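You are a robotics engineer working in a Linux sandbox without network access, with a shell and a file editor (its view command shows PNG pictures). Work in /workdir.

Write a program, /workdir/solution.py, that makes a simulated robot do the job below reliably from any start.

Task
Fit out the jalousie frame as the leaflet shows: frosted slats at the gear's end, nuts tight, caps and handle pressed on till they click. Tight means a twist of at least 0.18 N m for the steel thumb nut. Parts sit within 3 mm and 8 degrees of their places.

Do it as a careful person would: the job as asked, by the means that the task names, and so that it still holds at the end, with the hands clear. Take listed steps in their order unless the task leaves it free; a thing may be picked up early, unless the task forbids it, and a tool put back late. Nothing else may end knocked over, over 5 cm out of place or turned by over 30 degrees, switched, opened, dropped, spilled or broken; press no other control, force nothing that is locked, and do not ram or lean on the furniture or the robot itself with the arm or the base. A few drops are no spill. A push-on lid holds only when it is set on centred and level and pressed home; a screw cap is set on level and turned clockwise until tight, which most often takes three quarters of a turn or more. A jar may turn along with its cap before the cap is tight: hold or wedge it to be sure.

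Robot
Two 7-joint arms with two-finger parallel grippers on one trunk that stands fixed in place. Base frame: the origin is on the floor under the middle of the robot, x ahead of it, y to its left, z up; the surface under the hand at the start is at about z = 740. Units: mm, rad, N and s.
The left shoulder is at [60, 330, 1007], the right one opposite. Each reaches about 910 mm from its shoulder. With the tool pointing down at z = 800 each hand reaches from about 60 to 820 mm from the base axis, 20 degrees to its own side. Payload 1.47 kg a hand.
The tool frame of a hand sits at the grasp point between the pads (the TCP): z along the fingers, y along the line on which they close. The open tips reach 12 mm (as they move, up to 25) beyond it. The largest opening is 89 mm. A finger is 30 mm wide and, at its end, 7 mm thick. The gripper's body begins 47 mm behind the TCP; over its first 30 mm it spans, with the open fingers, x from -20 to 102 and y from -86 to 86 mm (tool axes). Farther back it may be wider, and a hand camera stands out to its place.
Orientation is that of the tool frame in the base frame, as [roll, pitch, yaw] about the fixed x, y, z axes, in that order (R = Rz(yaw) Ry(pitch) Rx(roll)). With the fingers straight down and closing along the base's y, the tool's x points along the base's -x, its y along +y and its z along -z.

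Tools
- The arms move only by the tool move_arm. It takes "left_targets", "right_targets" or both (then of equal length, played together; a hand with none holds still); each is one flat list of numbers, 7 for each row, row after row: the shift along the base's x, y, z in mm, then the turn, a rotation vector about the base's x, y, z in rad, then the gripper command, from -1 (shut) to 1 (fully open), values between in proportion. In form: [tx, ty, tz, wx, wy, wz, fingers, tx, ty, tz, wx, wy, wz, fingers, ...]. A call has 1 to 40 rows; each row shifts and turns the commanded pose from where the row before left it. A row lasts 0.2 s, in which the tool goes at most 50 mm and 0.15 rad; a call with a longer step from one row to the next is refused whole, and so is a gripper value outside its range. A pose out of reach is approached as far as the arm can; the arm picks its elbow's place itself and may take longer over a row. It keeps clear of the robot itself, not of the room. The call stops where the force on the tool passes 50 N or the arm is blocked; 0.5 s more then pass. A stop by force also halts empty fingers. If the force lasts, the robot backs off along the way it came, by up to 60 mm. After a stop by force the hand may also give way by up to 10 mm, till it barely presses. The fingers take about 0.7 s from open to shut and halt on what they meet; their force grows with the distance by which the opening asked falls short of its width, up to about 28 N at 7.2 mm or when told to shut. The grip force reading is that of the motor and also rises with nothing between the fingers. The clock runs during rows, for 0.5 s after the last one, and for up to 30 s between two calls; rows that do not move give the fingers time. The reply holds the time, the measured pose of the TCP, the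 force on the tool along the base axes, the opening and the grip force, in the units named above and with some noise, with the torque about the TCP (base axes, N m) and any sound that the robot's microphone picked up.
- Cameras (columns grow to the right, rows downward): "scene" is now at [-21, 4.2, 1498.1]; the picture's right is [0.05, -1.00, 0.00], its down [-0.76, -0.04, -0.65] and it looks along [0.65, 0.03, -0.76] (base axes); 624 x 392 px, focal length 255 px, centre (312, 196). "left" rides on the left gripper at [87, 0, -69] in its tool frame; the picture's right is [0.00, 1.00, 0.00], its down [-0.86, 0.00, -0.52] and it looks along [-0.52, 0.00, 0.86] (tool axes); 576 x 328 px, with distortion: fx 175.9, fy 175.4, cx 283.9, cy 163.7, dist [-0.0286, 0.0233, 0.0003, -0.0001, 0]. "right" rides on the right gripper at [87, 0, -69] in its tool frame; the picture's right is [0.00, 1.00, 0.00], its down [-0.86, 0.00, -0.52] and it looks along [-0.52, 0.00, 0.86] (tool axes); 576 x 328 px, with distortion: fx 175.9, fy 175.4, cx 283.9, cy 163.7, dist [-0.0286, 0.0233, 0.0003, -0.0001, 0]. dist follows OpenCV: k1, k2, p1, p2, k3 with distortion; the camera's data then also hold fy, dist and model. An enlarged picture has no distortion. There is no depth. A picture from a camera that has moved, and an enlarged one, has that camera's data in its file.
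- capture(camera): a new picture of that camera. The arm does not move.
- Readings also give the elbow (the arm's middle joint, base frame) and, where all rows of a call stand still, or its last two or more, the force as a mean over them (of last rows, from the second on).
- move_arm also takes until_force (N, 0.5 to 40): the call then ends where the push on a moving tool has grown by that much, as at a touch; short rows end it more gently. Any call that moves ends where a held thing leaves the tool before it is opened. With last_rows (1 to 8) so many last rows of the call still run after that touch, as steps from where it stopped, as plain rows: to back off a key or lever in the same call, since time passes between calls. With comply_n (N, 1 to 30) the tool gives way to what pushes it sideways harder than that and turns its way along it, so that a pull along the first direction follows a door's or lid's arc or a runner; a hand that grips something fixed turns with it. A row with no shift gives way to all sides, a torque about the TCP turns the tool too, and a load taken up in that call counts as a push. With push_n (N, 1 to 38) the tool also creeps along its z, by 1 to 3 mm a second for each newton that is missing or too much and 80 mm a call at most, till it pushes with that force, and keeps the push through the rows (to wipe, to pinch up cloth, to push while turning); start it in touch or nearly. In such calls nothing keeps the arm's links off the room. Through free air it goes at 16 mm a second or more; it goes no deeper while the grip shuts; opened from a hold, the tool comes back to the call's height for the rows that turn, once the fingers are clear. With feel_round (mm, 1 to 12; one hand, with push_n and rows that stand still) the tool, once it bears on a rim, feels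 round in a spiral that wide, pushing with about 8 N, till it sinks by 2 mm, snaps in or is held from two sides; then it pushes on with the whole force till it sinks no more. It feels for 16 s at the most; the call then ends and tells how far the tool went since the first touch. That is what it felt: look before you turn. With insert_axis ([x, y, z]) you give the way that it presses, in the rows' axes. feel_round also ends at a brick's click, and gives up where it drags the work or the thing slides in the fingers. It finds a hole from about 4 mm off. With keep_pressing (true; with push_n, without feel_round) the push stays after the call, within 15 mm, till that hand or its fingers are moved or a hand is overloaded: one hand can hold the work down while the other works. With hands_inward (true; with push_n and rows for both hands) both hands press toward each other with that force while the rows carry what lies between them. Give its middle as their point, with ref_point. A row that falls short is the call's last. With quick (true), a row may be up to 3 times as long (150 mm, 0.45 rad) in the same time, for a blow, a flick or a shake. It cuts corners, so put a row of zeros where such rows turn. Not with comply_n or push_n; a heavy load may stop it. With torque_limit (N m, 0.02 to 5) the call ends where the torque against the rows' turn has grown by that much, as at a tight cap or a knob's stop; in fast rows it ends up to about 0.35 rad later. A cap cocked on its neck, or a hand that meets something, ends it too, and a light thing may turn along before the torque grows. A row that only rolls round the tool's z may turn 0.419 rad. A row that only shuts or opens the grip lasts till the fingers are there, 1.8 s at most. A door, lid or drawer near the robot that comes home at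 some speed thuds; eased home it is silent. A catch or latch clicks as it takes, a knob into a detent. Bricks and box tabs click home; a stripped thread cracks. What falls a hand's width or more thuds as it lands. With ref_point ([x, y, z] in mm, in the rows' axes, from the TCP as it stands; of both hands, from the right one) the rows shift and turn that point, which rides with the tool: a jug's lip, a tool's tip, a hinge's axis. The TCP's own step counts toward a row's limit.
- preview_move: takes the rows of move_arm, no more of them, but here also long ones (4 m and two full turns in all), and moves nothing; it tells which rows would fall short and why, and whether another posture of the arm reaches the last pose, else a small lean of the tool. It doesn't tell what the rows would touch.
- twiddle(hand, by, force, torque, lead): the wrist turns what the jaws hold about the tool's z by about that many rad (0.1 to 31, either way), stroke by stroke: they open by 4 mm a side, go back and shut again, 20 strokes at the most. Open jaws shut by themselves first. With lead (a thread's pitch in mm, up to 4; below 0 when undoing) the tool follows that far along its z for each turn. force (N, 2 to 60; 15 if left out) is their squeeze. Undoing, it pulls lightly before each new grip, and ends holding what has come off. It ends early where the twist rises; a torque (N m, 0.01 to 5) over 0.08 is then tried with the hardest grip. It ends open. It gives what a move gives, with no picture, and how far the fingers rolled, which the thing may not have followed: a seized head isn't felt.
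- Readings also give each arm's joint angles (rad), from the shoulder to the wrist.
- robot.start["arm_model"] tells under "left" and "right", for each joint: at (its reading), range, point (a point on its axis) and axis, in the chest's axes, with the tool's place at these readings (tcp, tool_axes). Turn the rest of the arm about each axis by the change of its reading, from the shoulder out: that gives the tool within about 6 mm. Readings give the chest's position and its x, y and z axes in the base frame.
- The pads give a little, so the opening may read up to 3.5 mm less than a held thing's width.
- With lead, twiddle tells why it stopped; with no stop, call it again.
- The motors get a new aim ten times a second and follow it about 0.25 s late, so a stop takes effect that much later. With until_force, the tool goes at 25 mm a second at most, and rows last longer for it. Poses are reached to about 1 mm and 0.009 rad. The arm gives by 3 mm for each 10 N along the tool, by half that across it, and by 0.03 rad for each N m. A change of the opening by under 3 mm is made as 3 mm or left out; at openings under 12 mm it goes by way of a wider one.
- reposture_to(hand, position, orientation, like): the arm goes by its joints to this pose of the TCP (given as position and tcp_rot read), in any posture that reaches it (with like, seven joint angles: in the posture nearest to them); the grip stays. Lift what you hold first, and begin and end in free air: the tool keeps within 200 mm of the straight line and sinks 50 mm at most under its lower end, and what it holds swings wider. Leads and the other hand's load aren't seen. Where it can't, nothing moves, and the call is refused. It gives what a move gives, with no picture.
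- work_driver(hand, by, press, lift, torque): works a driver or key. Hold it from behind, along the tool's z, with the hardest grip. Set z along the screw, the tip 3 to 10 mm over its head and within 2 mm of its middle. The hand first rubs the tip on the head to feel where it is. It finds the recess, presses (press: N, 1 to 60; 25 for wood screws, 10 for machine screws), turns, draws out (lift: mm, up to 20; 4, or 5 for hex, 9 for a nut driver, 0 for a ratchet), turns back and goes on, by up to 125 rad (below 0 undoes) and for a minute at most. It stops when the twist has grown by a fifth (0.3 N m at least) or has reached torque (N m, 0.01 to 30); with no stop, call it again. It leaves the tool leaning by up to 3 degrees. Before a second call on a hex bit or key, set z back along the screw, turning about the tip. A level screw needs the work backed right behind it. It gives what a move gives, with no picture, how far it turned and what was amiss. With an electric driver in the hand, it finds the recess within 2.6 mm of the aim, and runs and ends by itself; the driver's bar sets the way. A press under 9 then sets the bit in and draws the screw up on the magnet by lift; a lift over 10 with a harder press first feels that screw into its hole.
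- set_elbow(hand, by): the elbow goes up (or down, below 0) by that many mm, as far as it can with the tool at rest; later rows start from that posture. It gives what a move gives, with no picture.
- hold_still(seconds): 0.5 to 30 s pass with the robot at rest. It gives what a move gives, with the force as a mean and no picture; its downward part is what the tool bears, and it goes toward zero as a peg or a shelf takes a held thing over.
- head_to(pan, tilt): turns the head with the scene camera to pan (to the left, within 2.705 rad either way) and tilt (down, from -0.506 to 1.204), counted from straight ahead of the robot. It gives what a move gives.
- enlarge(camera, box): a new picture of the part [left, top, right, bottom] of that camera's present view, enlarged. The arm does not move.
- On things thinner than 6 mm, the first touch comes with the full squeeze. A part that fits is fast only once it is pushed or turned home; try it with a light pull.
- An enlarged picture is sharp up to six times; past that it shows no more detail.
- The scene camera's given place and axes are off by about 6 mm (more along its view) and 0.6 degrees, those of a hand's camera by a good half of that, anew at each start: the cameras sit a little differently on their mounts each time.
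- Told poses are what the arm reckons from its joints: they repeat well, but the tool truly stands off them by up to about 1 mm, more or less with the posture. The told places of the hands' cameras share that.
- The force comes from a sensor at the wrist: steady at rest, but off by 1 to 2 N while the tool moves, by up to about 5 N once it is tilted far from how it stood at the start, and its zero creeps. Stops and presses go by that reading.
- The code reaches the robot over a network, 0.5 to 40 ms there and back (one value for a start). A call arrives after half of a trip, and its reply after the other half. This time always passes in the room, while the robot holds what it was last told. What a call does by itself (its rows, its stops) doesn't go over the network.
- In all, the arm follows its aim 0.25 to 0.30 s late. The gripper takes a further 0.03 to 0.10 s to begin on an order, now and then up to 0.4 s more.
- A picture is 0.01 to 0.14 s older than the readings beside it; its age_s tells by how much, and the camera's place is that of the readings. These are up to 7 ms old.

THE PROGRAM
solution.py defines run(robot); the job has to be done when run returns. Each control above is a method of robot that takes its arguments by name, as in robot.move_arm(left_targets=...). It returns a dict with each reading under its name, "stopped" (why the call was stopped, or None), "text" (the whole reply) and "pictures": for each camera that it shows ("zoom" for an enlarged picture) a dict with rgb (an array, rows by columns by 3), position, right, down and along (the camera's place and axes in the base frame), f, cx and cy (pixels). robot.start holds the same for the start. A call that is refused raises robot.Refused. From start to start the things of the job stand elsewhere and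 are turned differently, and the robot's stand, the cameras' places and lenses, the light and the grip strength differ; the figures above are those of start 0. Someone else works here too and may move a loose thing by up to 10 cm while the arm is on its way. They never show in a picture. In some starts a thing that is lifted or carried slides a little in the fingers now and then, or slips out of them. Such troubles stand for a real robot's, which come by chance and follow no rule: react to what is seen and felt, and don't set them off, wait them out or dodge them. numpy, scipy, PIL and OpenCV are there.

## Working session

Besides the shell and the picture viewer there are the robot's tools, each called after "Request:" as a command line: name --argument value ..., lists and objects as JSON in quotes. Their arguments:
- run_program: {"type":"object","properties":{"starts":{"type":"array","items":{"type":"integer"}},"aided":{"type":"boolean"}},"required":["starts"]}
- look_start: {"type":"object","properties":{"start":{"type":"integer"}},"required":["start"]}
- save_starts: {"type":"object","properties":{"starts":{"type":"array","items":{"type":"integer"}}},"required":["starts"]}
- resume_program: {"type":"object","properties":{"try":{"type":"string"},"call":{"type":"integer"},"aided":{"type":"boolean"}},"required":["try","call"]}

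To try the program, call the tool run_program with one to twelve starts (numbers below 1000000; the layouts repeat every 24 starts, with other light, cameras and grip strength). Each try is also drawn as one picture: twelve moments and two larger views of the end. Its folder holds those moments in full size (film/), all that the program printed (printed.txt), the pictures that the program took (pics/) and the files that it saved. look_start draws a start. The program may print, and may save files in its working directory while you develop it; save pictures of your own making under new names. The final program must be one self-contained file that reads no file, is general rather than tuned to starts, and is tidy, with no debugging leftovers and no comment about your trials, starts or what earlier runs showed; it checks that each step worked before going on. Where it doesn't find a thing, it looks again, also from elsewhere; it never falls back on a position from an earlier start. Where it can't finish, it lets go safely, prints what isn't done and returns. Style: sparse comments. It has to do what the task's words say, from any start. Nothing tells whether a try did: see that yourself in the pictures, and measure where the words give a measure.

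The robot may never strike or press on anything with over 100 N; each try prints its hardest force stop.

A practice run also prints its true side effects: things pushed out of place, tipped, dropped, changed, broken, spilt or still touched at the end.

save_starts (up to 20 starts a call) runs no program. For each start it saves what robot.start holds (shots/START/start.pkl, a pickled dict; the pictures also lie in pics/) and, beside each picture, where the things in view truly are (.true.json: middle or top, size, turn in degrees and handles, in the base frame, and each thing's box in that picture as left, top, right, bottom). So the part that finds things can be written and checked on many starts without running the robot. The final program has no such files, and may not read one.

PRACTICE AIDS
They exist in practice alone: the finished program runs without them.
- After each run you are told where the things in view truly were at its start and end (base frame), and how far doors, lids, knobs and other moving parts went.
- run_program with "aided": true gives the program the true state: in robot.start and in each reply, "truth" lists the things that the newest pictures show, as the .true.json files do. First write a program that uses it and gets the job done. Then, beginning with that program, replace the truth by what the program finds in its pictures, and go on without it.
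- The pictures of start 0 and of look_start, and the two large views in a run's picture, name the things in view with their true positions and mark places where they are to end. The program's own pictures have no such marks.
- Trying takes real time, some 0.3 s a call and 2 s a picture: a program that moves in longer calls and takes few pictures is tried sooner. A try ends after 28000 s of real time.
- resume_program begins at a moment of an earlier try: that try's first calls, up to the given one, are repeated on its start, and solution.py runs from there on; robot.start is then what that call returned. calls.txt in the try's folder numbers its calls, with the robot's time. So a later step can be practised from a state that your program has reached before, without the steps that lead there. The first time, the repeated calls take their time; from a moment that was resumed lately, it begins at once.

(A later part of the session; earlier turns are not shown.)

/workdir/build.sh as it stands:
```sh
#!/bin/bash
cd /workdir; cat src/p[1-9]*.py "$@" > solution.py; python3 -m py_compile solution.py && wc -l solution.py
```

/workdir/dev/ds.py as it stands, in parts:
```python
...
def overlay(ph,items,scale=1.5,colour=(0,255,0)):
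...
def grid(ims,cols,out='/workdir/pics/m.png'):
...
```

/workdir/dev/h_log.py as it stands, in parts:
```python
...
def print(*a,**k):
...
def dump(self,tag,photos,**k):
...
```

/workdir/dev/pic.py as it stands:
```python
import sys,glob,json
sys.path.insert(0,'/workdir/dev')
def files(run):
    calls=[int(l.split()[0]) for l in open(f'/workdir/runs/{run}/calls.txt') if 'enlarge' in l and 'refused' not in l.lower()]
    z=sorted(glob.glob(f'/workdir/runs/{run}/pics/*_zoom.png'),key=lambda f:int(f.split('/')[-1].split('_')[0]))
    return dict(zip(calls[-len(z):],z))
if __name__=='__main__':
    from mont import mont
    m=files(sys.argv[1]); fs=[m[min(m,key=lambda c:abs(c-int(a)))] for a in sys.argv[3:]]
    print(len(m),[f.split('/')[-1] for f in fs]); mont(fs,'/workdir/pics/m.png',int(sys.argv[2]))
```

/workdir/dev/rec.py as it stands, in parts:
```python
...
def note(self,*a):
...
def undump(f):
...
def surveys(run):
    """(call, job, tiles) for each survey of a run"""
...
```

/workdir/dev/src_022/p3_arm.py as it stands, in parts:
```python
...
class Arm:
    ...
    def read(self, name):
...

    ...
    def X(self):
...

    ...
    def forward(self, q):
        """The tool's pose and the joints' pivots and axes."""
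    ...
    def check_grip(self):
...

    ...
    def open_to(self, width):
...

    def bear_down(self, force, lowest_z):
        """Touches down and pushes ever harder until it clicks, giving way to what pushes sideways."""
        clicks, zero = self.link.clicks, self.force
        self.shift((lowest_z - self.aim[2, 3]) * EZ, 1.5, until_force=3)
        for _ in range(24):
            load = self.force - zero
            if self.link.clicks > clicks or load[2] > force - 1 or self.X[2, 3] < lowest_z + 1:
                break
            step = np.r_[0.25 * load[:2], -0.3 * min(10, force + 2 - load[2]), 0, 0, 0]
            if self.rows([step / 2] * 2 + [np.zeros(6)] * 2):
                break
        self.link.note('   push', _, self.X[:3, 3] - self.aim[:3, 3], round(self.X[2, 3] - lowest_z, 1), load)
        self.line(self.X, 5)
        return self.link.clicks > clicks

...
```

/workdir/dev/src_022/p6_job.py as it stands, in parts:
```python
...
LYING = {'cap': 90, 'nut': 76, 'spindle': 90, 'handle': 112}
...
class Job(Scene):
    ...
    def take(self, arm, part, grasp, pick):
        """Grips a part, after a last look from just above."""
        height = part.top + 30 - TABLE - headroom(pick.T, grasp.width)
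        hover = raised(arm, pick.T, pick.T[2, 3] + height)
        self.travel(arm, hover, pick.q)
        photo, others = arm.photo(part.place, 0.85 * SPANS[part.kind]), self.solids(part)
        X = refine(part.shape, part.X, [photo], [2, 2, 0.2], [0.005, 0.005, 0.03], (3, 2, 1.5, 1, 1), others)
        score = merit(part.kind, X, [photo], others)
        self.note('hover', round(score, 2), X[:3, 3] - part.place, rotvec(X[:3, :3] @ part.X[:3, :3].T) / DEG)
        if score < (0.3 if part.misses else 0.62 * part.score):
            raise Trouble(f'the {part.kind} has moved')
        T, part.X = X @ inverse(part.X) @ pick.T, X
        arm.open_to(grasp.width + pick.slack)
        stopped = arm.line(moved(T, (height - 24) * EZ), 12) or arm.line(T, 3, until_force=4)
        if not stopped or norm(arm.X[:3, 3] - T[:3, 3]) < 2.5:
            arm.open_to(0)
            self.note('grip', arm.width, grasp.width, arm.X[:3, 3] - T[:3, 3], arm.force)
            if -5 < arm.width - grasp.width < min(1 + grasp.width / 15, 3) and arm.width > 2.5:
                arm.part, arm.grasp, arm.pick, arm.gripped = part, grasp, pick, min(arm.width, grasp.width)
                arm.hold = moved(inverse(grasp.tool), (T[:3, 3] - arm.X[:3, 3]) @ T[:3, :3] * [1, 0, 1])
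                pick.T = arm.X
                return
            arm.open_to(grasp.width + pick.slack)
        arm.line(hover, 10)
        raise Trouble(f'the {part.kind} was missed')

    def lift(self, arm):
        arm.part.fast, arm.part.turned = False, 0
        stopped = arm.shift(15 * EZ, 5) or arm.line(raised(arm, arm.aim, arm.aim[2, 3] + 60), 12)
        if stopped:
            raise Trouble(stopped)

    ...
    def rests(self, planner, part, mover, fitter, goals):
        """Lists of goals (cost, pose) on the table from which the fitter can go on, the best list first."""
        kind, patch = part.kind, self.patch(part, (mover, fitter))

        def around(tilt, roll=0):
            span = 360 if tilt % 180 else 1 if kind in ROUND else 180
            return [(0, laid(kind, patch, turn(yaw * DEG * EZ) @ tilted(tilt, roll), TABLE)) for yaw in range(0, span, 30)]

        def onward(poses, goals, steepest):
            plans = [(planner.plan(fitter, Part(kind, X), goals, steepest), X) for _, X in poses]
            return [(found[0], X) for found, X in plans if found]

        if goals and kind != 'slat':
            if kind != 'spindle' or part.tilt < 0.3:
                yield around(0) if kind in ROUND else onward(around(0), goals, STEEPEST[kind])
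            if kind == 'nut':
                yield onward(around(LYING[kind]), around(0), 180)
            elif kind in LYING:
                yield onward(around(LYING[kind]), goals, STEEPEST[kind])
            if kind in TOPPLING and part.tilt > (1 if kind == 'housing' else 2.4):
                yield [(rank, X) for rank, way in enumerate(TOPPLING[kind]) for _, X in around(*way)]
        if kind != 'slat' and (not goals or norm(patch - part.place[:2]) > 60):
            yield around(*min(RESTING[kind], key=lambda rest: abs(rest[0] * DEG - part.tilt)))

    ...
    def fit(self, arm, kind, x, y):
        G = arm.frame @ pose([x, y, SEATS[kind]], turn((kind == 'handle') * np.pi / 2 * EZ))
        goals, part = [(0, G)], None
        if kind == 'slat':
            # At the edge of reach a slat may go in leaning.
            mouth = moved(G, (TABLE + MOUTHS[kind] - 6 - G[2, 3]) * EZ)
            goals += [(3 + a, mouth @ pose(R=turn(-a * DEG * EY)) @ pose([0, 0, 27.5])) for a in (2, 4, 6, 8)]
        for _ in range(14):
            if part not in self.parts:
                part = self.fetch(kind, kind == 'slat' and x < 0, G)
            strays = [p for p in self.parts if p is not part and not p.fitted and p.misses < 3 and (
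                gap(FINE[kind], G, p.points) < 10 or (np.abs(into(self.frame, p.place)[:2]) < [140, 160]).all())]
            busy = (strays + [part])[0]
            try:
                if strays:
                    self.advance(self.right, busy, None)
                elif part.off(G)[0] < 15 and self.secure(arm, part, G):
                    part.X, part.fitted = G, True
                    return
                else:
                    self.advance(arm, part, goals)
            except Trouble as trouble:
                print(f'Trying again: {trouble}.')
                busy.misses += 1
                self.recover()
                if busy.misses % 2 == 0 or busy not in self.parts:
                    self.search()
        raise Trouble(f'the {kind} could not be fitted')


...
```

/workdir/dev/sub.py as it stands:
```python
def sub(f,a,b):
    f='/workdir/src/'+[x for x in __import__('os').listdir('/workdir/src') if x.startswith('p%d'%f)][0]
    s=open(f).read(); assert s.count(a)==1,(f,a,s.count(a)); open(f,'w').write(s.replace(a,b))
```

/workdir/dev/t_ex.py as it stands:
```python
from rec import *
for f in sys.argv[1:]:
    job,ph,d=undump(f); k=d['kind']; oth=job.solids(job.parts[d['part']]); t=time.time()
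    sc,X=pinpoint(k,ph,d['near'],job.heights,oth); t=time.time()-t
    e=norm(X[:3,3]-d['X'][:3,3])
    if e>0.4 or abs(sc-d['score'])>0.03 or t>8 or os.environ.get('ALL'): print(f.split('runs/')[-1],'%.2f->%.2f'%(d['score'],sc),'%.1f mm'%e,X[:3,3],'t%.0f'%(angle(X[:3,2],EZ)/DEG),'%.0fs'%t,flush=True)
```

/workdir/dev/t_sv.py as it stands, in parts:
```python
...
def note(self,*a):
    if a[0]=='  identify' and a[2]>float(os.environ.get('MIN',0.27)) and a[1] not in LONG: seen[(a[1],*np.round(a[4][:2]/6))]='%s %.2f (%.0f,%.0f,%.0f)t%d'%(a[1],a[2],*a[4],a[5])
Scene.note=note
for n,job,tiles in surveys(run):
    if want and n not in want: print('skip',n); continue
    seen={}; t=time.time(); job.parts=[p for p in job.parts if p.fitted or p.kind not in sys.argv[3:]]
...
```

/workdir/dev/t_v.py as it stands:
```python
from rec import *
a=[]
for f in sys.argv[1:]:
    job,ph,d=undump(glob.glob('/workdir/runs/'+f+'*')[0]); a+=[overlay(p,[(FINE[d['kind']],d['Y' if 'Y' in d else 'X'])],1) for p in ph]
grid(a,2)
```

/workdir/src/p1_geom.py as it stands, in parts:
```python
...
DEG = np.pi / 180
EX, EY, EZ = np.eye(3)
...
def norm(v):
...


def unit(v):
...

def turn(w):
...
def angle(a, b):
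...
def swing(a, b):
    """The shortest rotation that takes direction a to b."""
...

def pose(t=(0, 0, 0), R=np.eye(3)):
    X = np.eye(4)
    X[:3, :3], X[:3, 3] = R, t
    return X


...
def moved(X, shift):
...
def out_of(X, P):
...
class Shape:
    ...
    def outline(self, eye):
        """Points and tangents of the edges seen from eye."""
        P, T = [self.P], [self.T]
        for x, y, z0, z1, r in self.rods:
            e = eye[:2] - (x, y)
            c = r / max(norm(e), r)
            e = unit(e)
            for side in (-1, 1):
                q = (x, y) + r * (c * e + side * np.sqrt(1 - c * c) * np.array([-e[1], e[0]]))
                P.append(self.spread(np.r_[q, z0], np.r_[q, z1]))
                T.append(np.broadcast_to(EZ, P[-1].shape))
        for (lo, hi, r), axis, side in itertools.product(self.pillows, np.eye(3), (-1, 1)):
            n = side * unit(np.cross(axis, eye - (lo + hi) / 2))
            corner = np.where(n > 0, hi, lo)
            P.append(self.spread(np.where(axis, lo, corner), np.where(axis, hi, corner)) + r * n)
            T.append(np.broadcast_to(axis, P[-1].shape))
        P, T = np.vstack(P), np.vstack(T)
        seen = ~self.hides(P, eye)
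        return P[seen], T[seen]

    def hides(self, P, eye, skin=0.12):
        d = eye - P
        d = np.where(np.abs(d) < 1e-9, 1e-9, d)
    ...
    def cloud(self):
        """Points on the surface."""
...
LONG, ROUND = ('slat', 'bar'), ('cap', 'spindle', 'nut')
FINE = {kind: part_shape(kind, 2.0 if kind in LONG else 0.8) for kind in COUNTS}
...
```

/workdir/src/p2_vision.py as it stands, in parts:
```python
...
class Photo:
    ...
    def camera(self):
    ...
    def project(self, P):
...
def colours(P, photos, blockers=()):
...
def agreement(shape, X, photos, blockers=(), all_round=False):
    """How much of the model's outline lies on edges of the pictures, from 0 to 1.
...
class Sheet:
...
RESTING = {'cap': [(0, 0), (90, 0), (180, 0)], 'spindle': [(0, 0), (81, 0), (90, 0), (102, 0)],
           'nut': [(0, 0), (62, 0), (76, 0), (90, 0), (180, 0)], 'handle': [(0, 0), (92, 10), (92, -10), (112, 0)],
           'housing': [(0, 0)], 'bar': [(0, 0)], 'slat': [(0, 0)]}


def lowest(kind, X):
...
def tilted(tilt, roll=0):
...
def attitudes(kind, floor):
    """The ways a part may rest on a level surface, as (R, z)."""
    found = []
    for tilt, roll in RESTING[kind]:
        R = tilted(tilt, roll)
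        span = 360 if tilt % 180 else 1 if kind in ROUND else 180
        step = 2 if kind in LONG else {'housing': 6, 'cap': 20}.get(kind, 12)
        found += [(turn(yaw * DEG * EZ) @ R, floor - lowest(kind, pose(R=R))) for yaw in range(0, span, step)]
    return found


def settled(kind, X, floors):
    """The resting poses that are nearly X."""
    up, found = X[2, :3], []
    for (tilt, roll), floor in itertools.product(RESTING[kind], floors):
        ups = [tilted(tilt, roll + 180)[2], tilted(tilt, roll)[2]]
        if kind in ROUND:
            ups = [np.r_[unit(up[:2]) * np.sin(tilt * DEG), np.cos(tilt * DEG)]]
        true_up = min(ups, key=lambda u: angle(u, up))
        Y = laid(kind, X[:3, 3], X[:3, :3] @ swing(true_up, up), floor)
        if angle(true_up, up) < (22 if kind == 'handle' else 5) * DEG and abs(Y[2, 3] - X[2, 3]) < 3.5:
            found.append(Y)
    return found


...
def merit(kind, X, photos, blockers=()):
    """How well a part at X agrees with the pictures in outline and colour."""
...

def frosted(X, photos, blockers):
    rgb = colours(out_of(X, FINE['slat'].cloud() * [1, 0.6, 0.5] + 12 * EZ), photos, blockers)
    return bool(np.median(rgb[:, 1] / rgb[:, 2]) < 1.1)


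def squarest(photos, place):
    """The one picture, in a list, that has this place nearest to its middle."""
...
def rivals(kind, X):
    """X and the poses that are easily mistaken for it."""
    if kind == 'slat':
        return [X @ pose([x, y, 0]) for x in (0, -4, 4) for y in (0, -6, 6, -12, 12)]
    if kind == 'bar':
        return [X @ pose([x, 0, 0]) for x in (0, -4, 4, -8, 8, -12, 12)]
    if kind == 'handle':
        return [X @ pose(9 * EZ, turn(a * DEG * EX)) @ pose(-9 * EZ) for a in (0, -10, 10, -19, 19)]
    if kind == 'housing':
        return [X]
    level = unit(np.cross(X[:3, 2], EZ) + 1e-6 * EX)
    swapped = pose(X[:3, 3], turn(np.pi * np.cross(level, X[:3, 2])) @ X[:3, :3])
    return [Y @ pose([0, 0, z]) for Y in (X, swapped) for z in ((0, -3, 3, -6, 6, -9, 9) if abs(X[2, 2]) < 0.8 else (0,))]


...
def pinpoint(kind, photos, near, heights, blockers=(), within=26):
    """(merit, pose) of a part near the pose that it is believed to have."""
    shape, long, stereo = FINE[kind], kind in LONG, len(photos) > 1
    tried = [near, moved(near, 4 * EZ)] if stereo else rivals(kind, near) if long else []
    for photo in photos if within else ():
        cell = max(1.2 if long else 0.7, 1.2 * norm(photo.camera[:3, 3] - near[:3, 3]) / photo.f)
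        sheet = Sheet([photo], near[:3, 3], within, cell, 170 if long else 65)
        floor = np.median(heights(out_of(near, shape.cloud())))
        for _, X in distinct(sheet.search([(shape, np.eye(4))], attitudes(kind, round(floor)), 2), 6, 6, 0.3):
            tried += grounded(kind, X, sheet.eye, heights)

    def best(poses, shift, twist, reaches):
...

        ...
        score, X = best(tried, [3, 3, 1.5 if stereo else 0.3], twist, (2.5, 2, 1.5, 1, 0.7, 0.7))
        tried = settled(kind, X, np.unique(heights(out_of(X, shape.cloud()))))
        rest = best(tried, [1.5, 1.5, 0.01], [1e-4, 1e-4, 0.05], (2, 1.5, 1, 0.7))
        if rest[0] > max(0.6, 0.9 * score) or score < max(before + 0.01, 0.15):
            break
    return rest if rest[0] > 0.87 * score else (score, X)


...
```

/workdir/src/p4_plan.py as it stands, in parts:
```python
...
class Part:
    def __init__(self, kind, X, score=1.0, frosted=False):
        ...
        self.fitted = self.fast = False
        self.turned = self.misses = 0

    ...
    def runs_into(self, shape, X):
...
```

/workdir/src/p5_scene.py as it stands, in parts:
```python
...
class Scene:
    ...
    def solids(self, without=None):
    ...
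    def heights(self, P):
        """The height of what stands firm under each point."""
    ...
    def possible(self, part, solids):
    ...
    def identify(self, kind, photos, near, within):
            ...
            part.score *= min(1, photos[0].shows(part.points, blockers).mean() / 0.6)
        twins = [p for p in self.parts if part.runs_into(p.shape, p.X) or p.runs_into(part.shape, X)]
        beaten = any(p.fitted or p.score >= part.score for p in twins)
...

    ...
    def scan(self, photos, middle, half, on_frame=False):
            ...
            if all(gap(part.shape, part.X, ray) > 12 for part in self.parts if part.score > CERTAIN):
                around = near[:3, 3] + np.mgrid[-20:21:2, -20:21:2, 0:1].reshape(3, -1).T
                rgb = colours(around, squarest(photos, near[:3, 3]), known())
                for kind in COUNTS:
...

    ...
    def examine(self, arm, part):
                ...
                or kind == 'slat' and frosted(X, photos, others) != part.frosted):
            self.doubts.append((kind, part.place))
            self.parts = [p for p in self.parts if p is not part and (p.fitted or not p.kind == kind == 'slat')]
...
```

View /workdir/pics/m.png

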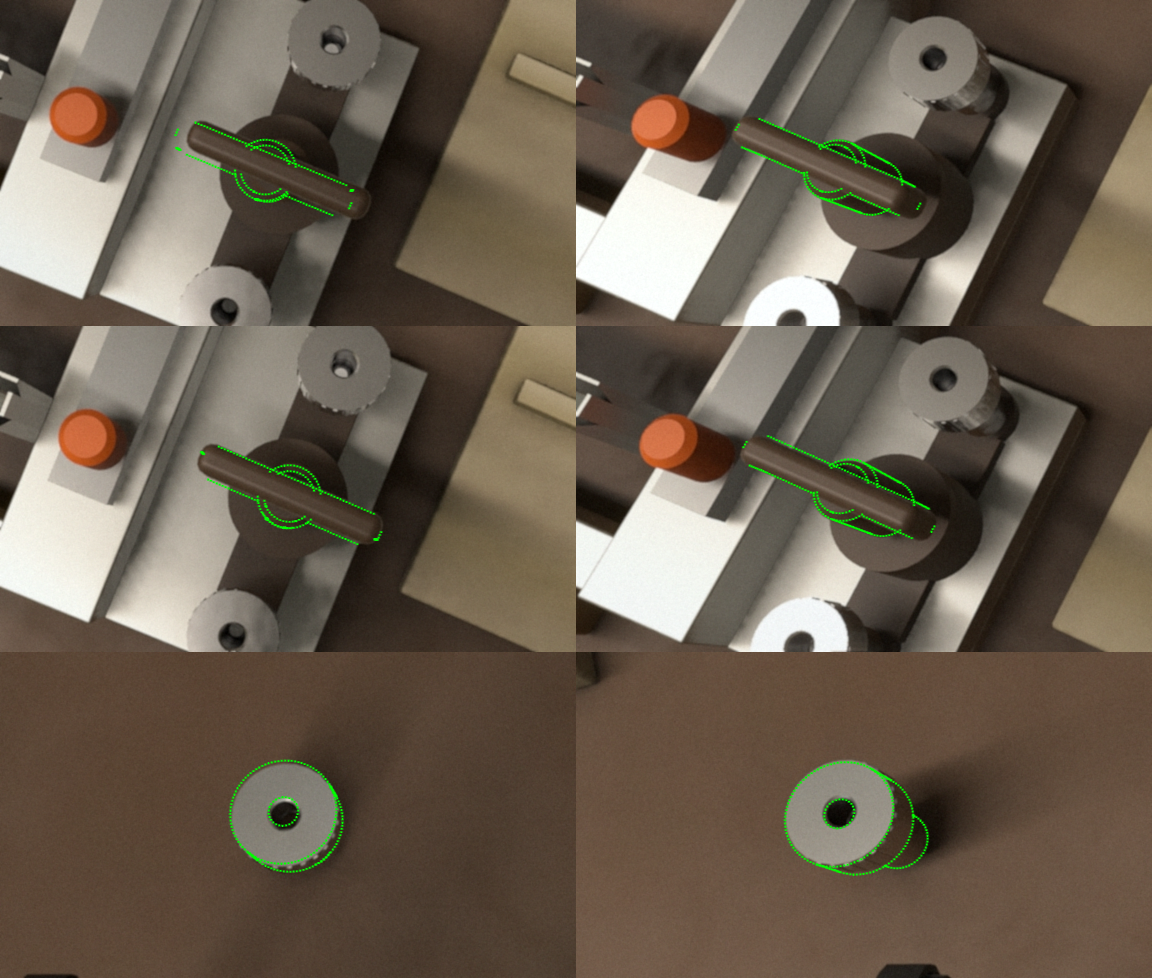

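```bash
cd /workdir/dev && python3 - <<'E'
from sub import sub
sub(1,"""            T.append(np.broadcast_to(axis, P[-1].shape))
        P, T = np.vstack(P), np.vstack(T)
""","""            T.append(np.broadcast_to(axis, P[-1].shape))
        for lo, hi, r in self.pillows:
            n = around(eye - (lo + hi) / 2, int(2 * np.pi * r / self.step))
            P.append(np.where(n > 0, hi, lo) + r * n)
            T.append(unit(np.cross(n, eye - P[-1])))
        P, T = np.vstack(P), np.vstack(T)
""")
sub(1,"""def pose(t=""","""def around(axis, count):
    \"\"\"Unit vectors all round an axis.\"\"\"
    a = np.linspace(0, 2 * np.pi, count, endpoint=False)
    return np.c_[np.cos(a), np.sin(a), 0 * a] @ swing(EZ, axis + 1e-6 * EX).T


def pose(t=""")
sub(2,"""        return [X @ pose(9 * EZ, turn(a * DEG * EX)) @ pose(-9 * EZ) for a in (0, -10, 10, -19, 19)]
""","""        tipped = [X @ pose(9 * EZ, turn(a * DEG * EX)) @ pose(-9 * EZ) for a in (0, -10, 10, -19, 19)]
        return tipped + [X @ pose([x, 0, 0]) for x in (-5, -2.5, 2.5, 5)]
""")
sub(2,"""def frosted(""","""def novelty(X, photos):
    \"\"\"The share of the colours at a small part that don't occur round it, in light or shade.\"\"\"
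    ring = around(photos[0].camera[:3, 3] - X[:3, 3], 60)
    inner, outer = (np.log(colours(X[:3, 3] + np.vstack([r * ring for r in radii]), photos))
                    for radii in ((3, 6, 9), (24, 29)))
    change = inner[:, None] - outer
    light = change.mean(2)
    return 1 - ((np.ptp(change, axis=2) < 0.12) & (light > -0.8) & (light < 0.15)).any(1).mean()


def frosted(""")
s=open('/workdir/src/p6_job.py').read().replace('def around(tilt','def turned(tilt').replace('around(0)','turned(0)').replace('around(LYING','turned(LYING').replace('around(*','turned(*'); open('/workdir/src/p6_job.py','w').write(s)
sub(5,"""        twins = [p""","""        if kind == 'nut':
            part.score *= min(0.55 + novelty(X, photos), 1.2)
        twins = [p""")
E
grep -n "around" ../src/*.py | cut -c1-140; sed -i "s/'%s %.2f (%.0f,%.0f,%.0f)t%d'%(a\[1\],a\[2\],/'%s %.2f<%.2f (%.0f,%.0f,%.0f)t%d'%(a[1],a[3],a[2],/; s/print('skip',n); //" t_sv.py
sed -i 's/around = near\[:3, 3\] + np.mgrid/patch = near[:3, 3] + np.mgrid/; s/rgb = colours(around, /rgb = colours(patch, /' ../src/p5_scene.py
(OMP_NUM_THREADS=1 timeout 560 python3 t_sv.py 023_start72 51,705 nut > /tmp/a.txt 2>&1 &  OMP_NUM_THREADS=1 timeout 560 python3 t_sv.py 023_start64 51,846 nut > /tmp/b.txt 2>&1; wait); cat /tmp/a.txt /tmp/b.txt;  OMP_NUM_THREADS=1 ALL=1 python3 t_ex.py ../runs/023_start60/d09{59,65}* ../runs/023_start53/d0963*
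```

```text
../src/p1_geom.py:55:def around(axis, count):
../src/p1_geom.py:150:            n = around(eye - (lo + hi) / 2, int(2 * np.pi * r / self.step))
../src/p2_vision.py:277:    ring = around(photos[0].camera[:3, 3] - X[:3, 3], 60)
../src/p5_scene.py:205:                around = near[:3, 3] + np.mgrid[-20:21:2, -20:21:2, 0:1].reshape(3, -1).T
../src/p5_scene.py:206:                rgb = colours(around, squarest(photos, near[:3, 3]), known())
023_start72 51 53s spindle 0.77<0.77 (728,-413,768)t0; nut 0.53<0.58 (695,-327,760)t76; nut 0.32<0.56 (599,-293,765)t0; nut 0.28<0.35 (548,-292,765)t167; nut 0.25<0.45 (842,-108,753)t90; nut 0.21<0.28 (888,-311,751)t76; nut 0.19<0.34 (605,-143,773)t81; nut 0.11<0.32 (729,-233,758)t56; housing 0.54<0.54 (791,-238,762)t9; housing 0.41<0.41 (802,-241,754)t5; handle 0.45<0.45 (894,-313,748)t100; handle 0.40<0.40 (799,-239,748)t92; handle 0.34<0.34 (731,-423,748)t92; cap 0.62<0.62 (652,-467,749)t0
023_start72 705 11s nut 0.42<0.41 (594,-506,751)t76; nut 0.25<0.45 (842,-108,753)t90; nut 0.20<0.36 (491,-188,761)t101; nut 0.18<0.33 (733,-170,761)t107; nut 0.16<0.29 (568,-181,769)t105
023_start64 51 49s spindle 0.80<0.80 (697,20,768)t0; nut 0.54<0.50 (588,-442,751)t76; nut 0.35<0.63 (650,-321,765)t0; nut 0.21<0.37 (646,-504,756)t60; nut 0.19<0.35 (629,-242,767)t102; nut 0.19<0.35 (549,-209,761)t104; nut 0.19<0.34 (788,-374,762)t69; nut 0.17<0.30 (552,-369,763)t62; nut 0.17<0.29 (640,-487,754)t62; housing 0.59<0.59 (730,-141,753)t0; handle 0.51<0.51 (651,-498,750)t105; handle 0.50<0.50 (650,-498,751)t107; handle 0.33<0.33 (703,27,748)t92; cap 0.65<0.65 (519,-381,749)t0
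023_start64 846 17s nut 0.23<0.41 (614,-209,761)t105; nut 0.21<0.39 (737,-206,769)t104; nut 0.20<0.37 (631,-206,769)t105; nut 0.18<0.33 (784,-372,765)t54; nut 0.18<0.33 (563,-209,761)t105; nut 0.17<0.31 (554,-370,761)t118; nut 0.17<0.31 (280,-381,751)t76; nut 0.16<0.29 (791,-208,762)t105
023_start60/d0959_examine_handle.pkl 0.47->0.39 7.2 mm [ 569.39 -125.33  809.35] t1 6s
023_start60/d0965_examine_handle.pkl 0.47->0.44 0.6 mm [ 569.41 -125.4   809.41] t0 8s
023_start53/d0963_examine_nut.pkl 0.48->0.46 0.0 mm [ 492.72 -481.81  756.  ] t0 4s
```

```bash
cd /workdir/dev && cat > t_v2.py <<'E'
from rec import *
def crop(ph,P,items,r=45,k=4):
    im=overlay(ph,items,k); u,v=ph.project(np.array(P,float)); u=int(np.clip(u,r,ph.size[0]-r)); v=int(np.clip(v,r,ph.size[1]-r))
    return im[(v-r)*k:(v+r)*k,(u-r)*k:(u+r)*k]
ims=[]
for run,n,Ps in(('023_start64',846,[(290,-372,751),(614,-209,761)]),('023_start64',51,[(650,-321,765),(588,-442,751)]),('023_start72',705,[(594,-506,751),(842,-108,753)])):
    for m,job,tiles in surveys(run):
        if m==n:
            for P in Ps:
                ph=squarest(tiles,np.array(P,float)); sc,X=pinpoint('nut',ph,pose(P),job.heights,list(job.fixtures.values()),14)
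                print(P,sc,X[:3,3],novelty(X,ph),ph[0].grain); ims.append(crop(ph[0],P,[(FINE['nut'],X)]))
grid(ims,3)
E
OMP_NUM_THREADS=1 python3 t_v2.py
```

```text
(290, -372, 751) 0.305758958104395 [ 279.95 -381.05  751.15] 0.0 0.2782492935657501
(614, -209, 761) 0.2959975793094076 [ 599.89 -208.5   761.94] 0.0 0.346003919839859
(650, -321, 765) 0.6309847336398672 [ 650.47 -320.84  764.7 ] 0.0055248618784530246 0.419188916683197
(588, -442, 751) 0.49789460783641803 [ 587.69 -442.14  751.15] 0.5248618784530387 0.3744886815547943
(594, -506, 751) 0.4057384117067527 [ 594.3  -506.12  751.15] 0.4696132596685083 0.6507550477981567
(842, -108, 753) 0.44556832546805314 [ 841.98 -108.11  752.6 ] 0.0 0.6533850431442261
```

View /workdir/pics/m.png

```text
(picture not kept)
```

```bash
cd /workdir/dev && python3 - <<'E'
from sub import sub
sub(2,"""    change = inner[:, None] - outer
    light = change.mean(2)
    return 1 - ((np.ptp(change, axis=2) < 0.12) & (light > -0.8) & (light < 0.15)).any(1).mean()
""","""    change = inner[:, None] - outer[1:]
    light = change.mean(2)
    return 1 - ((np.ptp(change, axis=2) < 0.12) & (light > -0.8) & (light < 0.15)).any(1).mean()
""")
E
OMP_NUM_THREADS=1 python3 t_v2.py; OMP_NUM_THREADS=1 ALL=1 python3 t_ex.py ../runs/023_start64/d{1020,1028,1041,1181}*; python3 t_v.py 023_start64/d1028 023_start64/d1041 023_start64/d1181
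```

```text
(290, -372, 751) 0.305758958104395 [ 279.95 -381.05  751.15] 0.0 0.2782492935657501
(614, -209, 761) 0.2959975793094076 [ 599.89 -208.5   761.94] 0.0 0.346003919839859
(650, -321, 765) 0.6309847336398672 [ 650.47 -320.84  764.7 ] 0.17679558011049723 0.419188916683197
(588, -442, 751) 0.49789460783641803 [ 587.69 -442.14  751.15] 0.7900552486187845 0.3744886815547943
(594, -506, 751) 0.4057384117067527 [ 594.3  -506.12  751.15] 0.8121546961325967 0.6507550477981567
(842, -108, 753) 0.44556832546805314 [ 841.98 -108.11  752.6 ] 0.0 0.6533850431442261
023_start64/d1020_examine_nut.pkl 0.51->0.51 0.0 mm [ 289.91 -370.19  755.41] t83 10s
023_start64/d1028_examine_nut.pkl 0.52->0.47 3.4 mm [ 291.09 -373.34  751.15] t76 8s
023_start64/d1041_examine_nut.pkl 0.51->0.51 0.0 mm [ 289.66 -371.82  749.47] t84 5s
023_start64/d1181_examine_nut.pkl 0.53->0.53 0.0 mm [ 289.81 -373.43  755.54] t73 11s
```

View /workdir/pics/m.png

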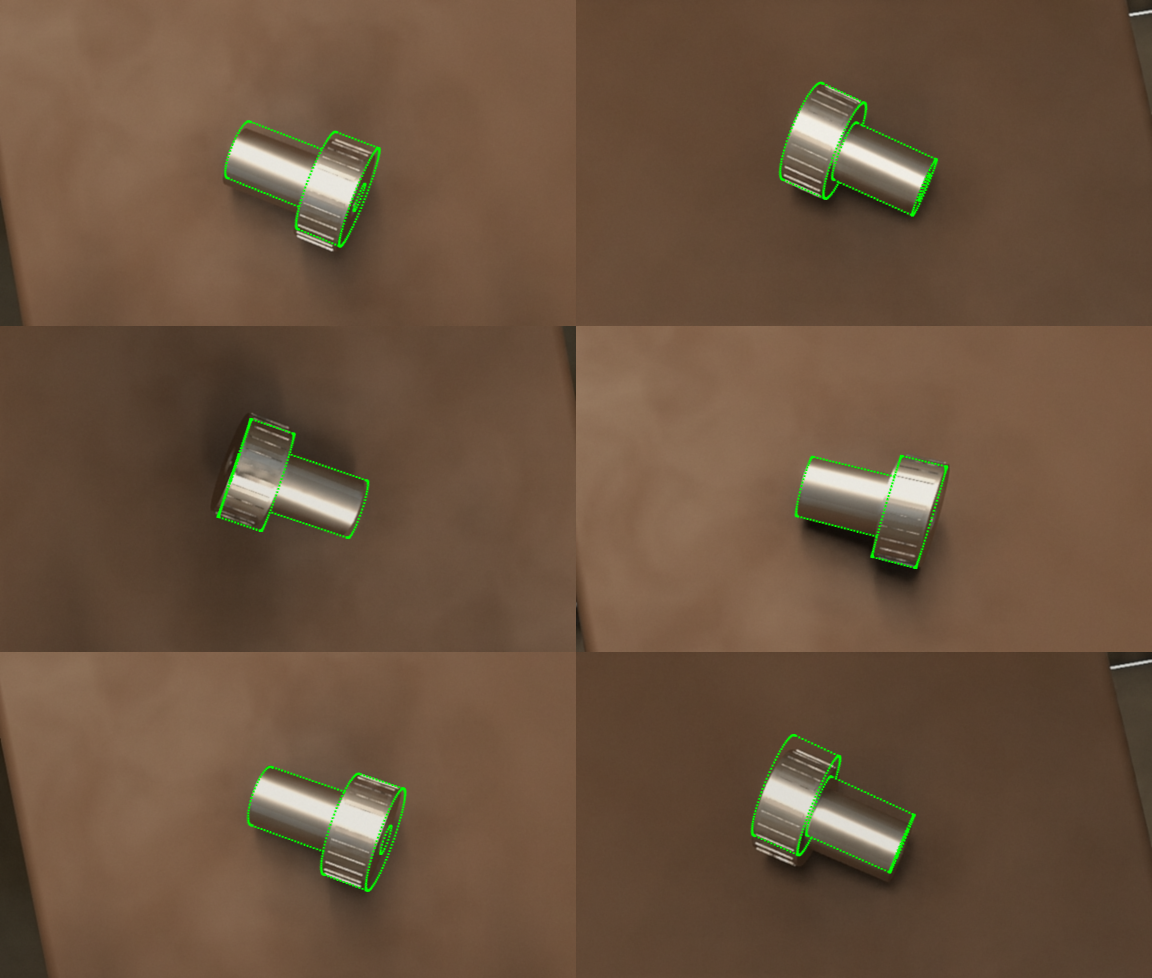

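```bash
cd /workdir/dev && python3 - <<'E'
from sub import sub
sub(2,"""           'nut': [(0, 0), (62, 0), (76, 0), (90, 0), (180, 0)], 'handle'""","""           'nut': [(0, 0), (76, 0), (180, 0)], 'handle'""")
sub(2,"""           'housing': [(0, 0)], 'bar': [(0, 0)], 'slat': [(0, 0)]}
""","""           'housing': [(0, 0)], 'bar': [(0, 0)], 'slat': [(0, 0)]}
PROPPED = {'nut': [(62, 0), (90, 0)]}
""")
sub(2,"""    for tilt, roll in RESTING[kind]:
        R = tilted(tilt, roll)
        span""","""    for tilt, roll in RESTING[kind] + PROPPED.get(kind, []):
        R = tilted(tilt, roll)
        span""")
sub(2,"""        if angle(true_up, up) < (22 if kind == 'handle' else 5) * DEG and abs(Y[2, 3] - X[2, 3]) < 3.5:
            found.append(Y)
""","""        if angle(true_up, up) < (22 if tilt % 180 else 6) * DEG and abs(Y[2, 3] - X[2, 3]) < (7 if tilt % 180 else 3):
            found += [moved(Y, d * unit(np.cross(Y[:3, 2], EZ))) for d in ((0, -2, 2) if tilt % 180 else (0,))]
""")
sub(2,"""        tried = settled(kind, X, np.unique(heights(out_of(X, shape.cloud()))))
        rest = best(tried, [1.5, 1.5, 0.01], [1e-4, 1e-4, 0.05], (2, 1.5, 1, 0.7))
""","""        floors = np.unique(heights(out_of(X, shape.cloud())))
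        rest = best(settled(kind, X, floors), [1.5, 1.5, 0.01], [1e-4, 1e-4, 0.05], (2, 1.5, 1, 0.7))
""")
sub(2,"""    return rest if rest[0] > 0.87 * score else (score, X)
""","""    return rest if rest[0] > (0.9 if len(floors) > 1 else 0.75) * score else (score, X)
""")
sub(2,"""(24, 29)))""","""(28, 34)))""")
sub(2,"""    return 1 - ((np.ptp(change, axis=2) < 0.12) & (light > -0.8) & (light < 0.15)).any(1).mean()
""","""    return (((np.ptp(change, axis=2) < 0.12) & (light > -0.8) & (light < 0.15)).sum(1) < 3).mean()
""")
sub(5,"min(0.55 + novelty(X, photos), 1.2)","min(0.6 + 1.5 * max(novelty(X, photos), novelty(near, photos)), 1.15)")
sub(5,"self.doubts.append((kind, part.place))","self.doubts.append((kind if part.handled == 0 else None, part.place))")
sub(4,"self.turned = self.misses = 0","self.turned = self.misses = self.handled = 0")
sub(6,"""        score = merit(part.kind, X, [photo], others)
        self.note('hover'""","""        score = agreement(part.shape, X, [photo], others)
        self.dump('hover', [photo], near=part.X, X=X, kind=part.kind, score=score)
        self.note('hover'""")
sub(6,"""        if score < (0.3 if part.misses else 0.62 * part.score):
""","""        if score < 0.58 * part.score * 0.7 ** part.misses:
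""")
sub(6,"""        arm.part.fast, arm.part.turned = False, 0
""","""        arm.part.fast, arm.part.turned, arm.part.handled = False, 0, arm.part.handled + 1
""")
sub(6,"for _ in range(14):","for _ in range(24):")
E
cat > t_ex.py <<'E'
from rec import *
for f in sys.argv[1:]:
    job,ph,d=undump(f); k=d['kind']; oth=job.solids(job.parts[d['part']]); t=time.time()
    if d['score']<float(os.environ.get('MIN',0)): continue
    sc,X=pinpoint(k,ph,d['near'],job.heights,oth); t=time.time()-t
    e=norm(X[:3,3]-d['X'][:3,3])
    if e>0.8 or abs(sc-d['score'])>0.08 or os.environ.get('ALL'): print(f.split('runs/')[-1].replace('_examine','').replace('_start','/')[:-4],'%.2f->%.2f'%(d['score'],sc),'%.1f mm'%e,X[:3,3].round(1),'t%.0f->%.0f'%(angle(d['X'][:3,2],EZ)/DEG,angle(X[:3,2],EZ)/DEG),flush=True)
E
export OMP_NUM_THREADS=1; (MIN=0.4 timeout 575 python3 t_ex.py ../runs/023_start{53,55,60}/d*examine_{nut,handle,spindle,housing}* > /tmp/a.txt 2>&1 & MIN=0.4 timeout 575 python3 t_ex.py ../runs/023_start{64,72,61}/d*examine_{nut,handle,spindle,housing}* > /tmp/b.txt 2>&1; wait); cat /tmp/a.txt /tmp/b.txt
```

```text
023/53/d0120_nut 0.46->0.38 5.6 mm [ 532.5 -147.5  774. ] t88->88
023/53/d0931_nut 0.55->0.45 1.8 mm [ 492.7 -478.7  751.1] t78->76
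023/60/d0702_nut 0.63->0.54 1.3 mm [ 652.8 -297.1  764.8] t0->0
023/60/d0794_nut 0.70->0.59 1.4 mm [ 554.9 -485.3  756. ] t0->0
023/60/d0840_nut 0.58->0.48 1.5 mm [ 601.3 -269.1  759.9] t77->76
023/60/d0870_nut 0.69->0.54 1.6 mm [ 554.6 -485.9  756. ] t1->0
023/60/d0959_handle 0.47->0.39 7.2 mm [ 569.4 -125.3  809.3] t0->1
023/60/d0642_spindle 0.96->0.77 2.3 mm [ 503.7 -204.7  768. ] t0->0
023/64/d0760_nut 0.58->0.49 1.2 mm [ 586.3 -440.8  751.1] t76->76
023/64/d0907_nut 0.42->0.30 20.7 mm [576.4 -36.  838.3] t84->90
023/64/d1028_nut 0.52->0.47 3.4 mm [ 291.1 -373.3  751.1] t77->76
023/64/d1041_nut 0.51->0.47 1.8 mm [ 290.  -372.4  751.1] t84->76
023/64/d1123_nut 0.41->0.32 31.2 mm [579.3 -43.3 817. ] t88->86
023/64/d1181_nut 0.53->0.43 4.5 mm [ 290.5 -373.3  751.1] t73->76
023/72/d0734_nut 0.56->0.15 3.5 mm [ 611.  -124.4  782.1] t7->174
023/72/d0839_nut 0.51->0.39 26.2 mm [757.2 -43.  782.7] t96->96
023/72/d0845_nut 0.43->0.37 62.5 mm [748.2 -63.  788.6] t84->91
```

```bash
cd /workdir/dev && python3 - <<'E'
from sub import sub
sub(5,"""                z = np.maximum(z, (X[2, 3] + hi[2]) * ((q > lo[:2]) & (q < hi[:2])).all(1))
""","""                z = np.maximum(z, (X[2, 3] + hi[2]) * ((q > lo[:2]) & (q < hi[:2])).all(1))
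            for x, y, _, top, r in shape.rods:
                z = np.maximum(z, (X[2, 3] + top) * (norm(q - (x, y)) < r) * (r > 10))
""")
sub(5,"""        return on_bench and not any(part.runs_into(*solid) for solid in solids)
""","""        floats = lowest(part.kind, part.X) > np.median(self.heights(part.points)) + 10
        return (on_bench and (part.kind in LONG or part.handled or not floats)
                and not any(part.runs_into(*solid) for solid in solids))
""")
sub(5,"""        if (part.score < (0.33 if doubt else 0.4) or not self.possible(Part(kind, X), others)
                or kind == 'slat' and frosted(X, photos, others) != part.frosted):
            self.doubts.append((kind if part.handled == 0 else None, part.place))
""","""        place, part.X = part.place, X @ pose(R=turn(np.pi * EX * (kind in LONG and X[2, 2] < 0)))
        if (part.score < (0.33 if doubt or part.handled else 0.4) or not self.possible(part, others)
                or kind == 'slat' and frosted(X, photos, others) != part.frosted):
            self.doubts.append((None if part.handled else kind, place))
""")
sub(5,"""        part.X = X @ pose(R=turn(np.pi * EX * (kind in LONG and X[2, 2] < 0)))
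        part.score = max""","""        part.score = max""")
E
cat > h_drop.py <<'E'


# dev only: lets things fall in mid-carry to exercise the recovery
_jump=Arm.jump
RNG=[None]
def jump(self,X,q,halvings=2):
    if RNG[0] is None: RNG[0]=np.random.default_rng(int(abs(self.link.robot.start['pictures']['scene']['position'][0])*1000))
    p=self.part
    if p and halvings==2 and self.gripped and DROPS.get(p.kind,0)>0 and np.abs(q-self.joints).max()>0.15 and RNG[0].random()<CHANCE:
        DROPS[p.kind]-=1; f=RNG[0].uniform(0.15,0.95); h=self.joints+f*(q-self.joints)
        _jump(self,self.forward(h)[0],h,1)
        self.link.note('FORCED DROP',p.kind,round(f,2),(self.X@self.hold)[:3,3])
        w,g=self.width,self.gripped; self.gripped=0; self.open_to(w+12); self.open_to(0); self.gripped=g; self.check_grip()
    return _jump(self,X,q,halvings)
Arm.jump=jump
_fit=Job.fit
def fit(self,arm,kind,x,y):
    if kind in SKIP: return
    _fit(self,arm,kind,x,y)
Job.fit=fit
E
cd ..; echo "DROPS={'bar':3,'housing':2,'spindle':1,'handle':1,'cap':1}; CHANCE=0.7; SKIP=('nut',)" > /tmp/cfg.py; ./build.sh dev/h_log.py dev/h_drop.py /tmp/cfg.py
```

```text
1853 solution.py
```

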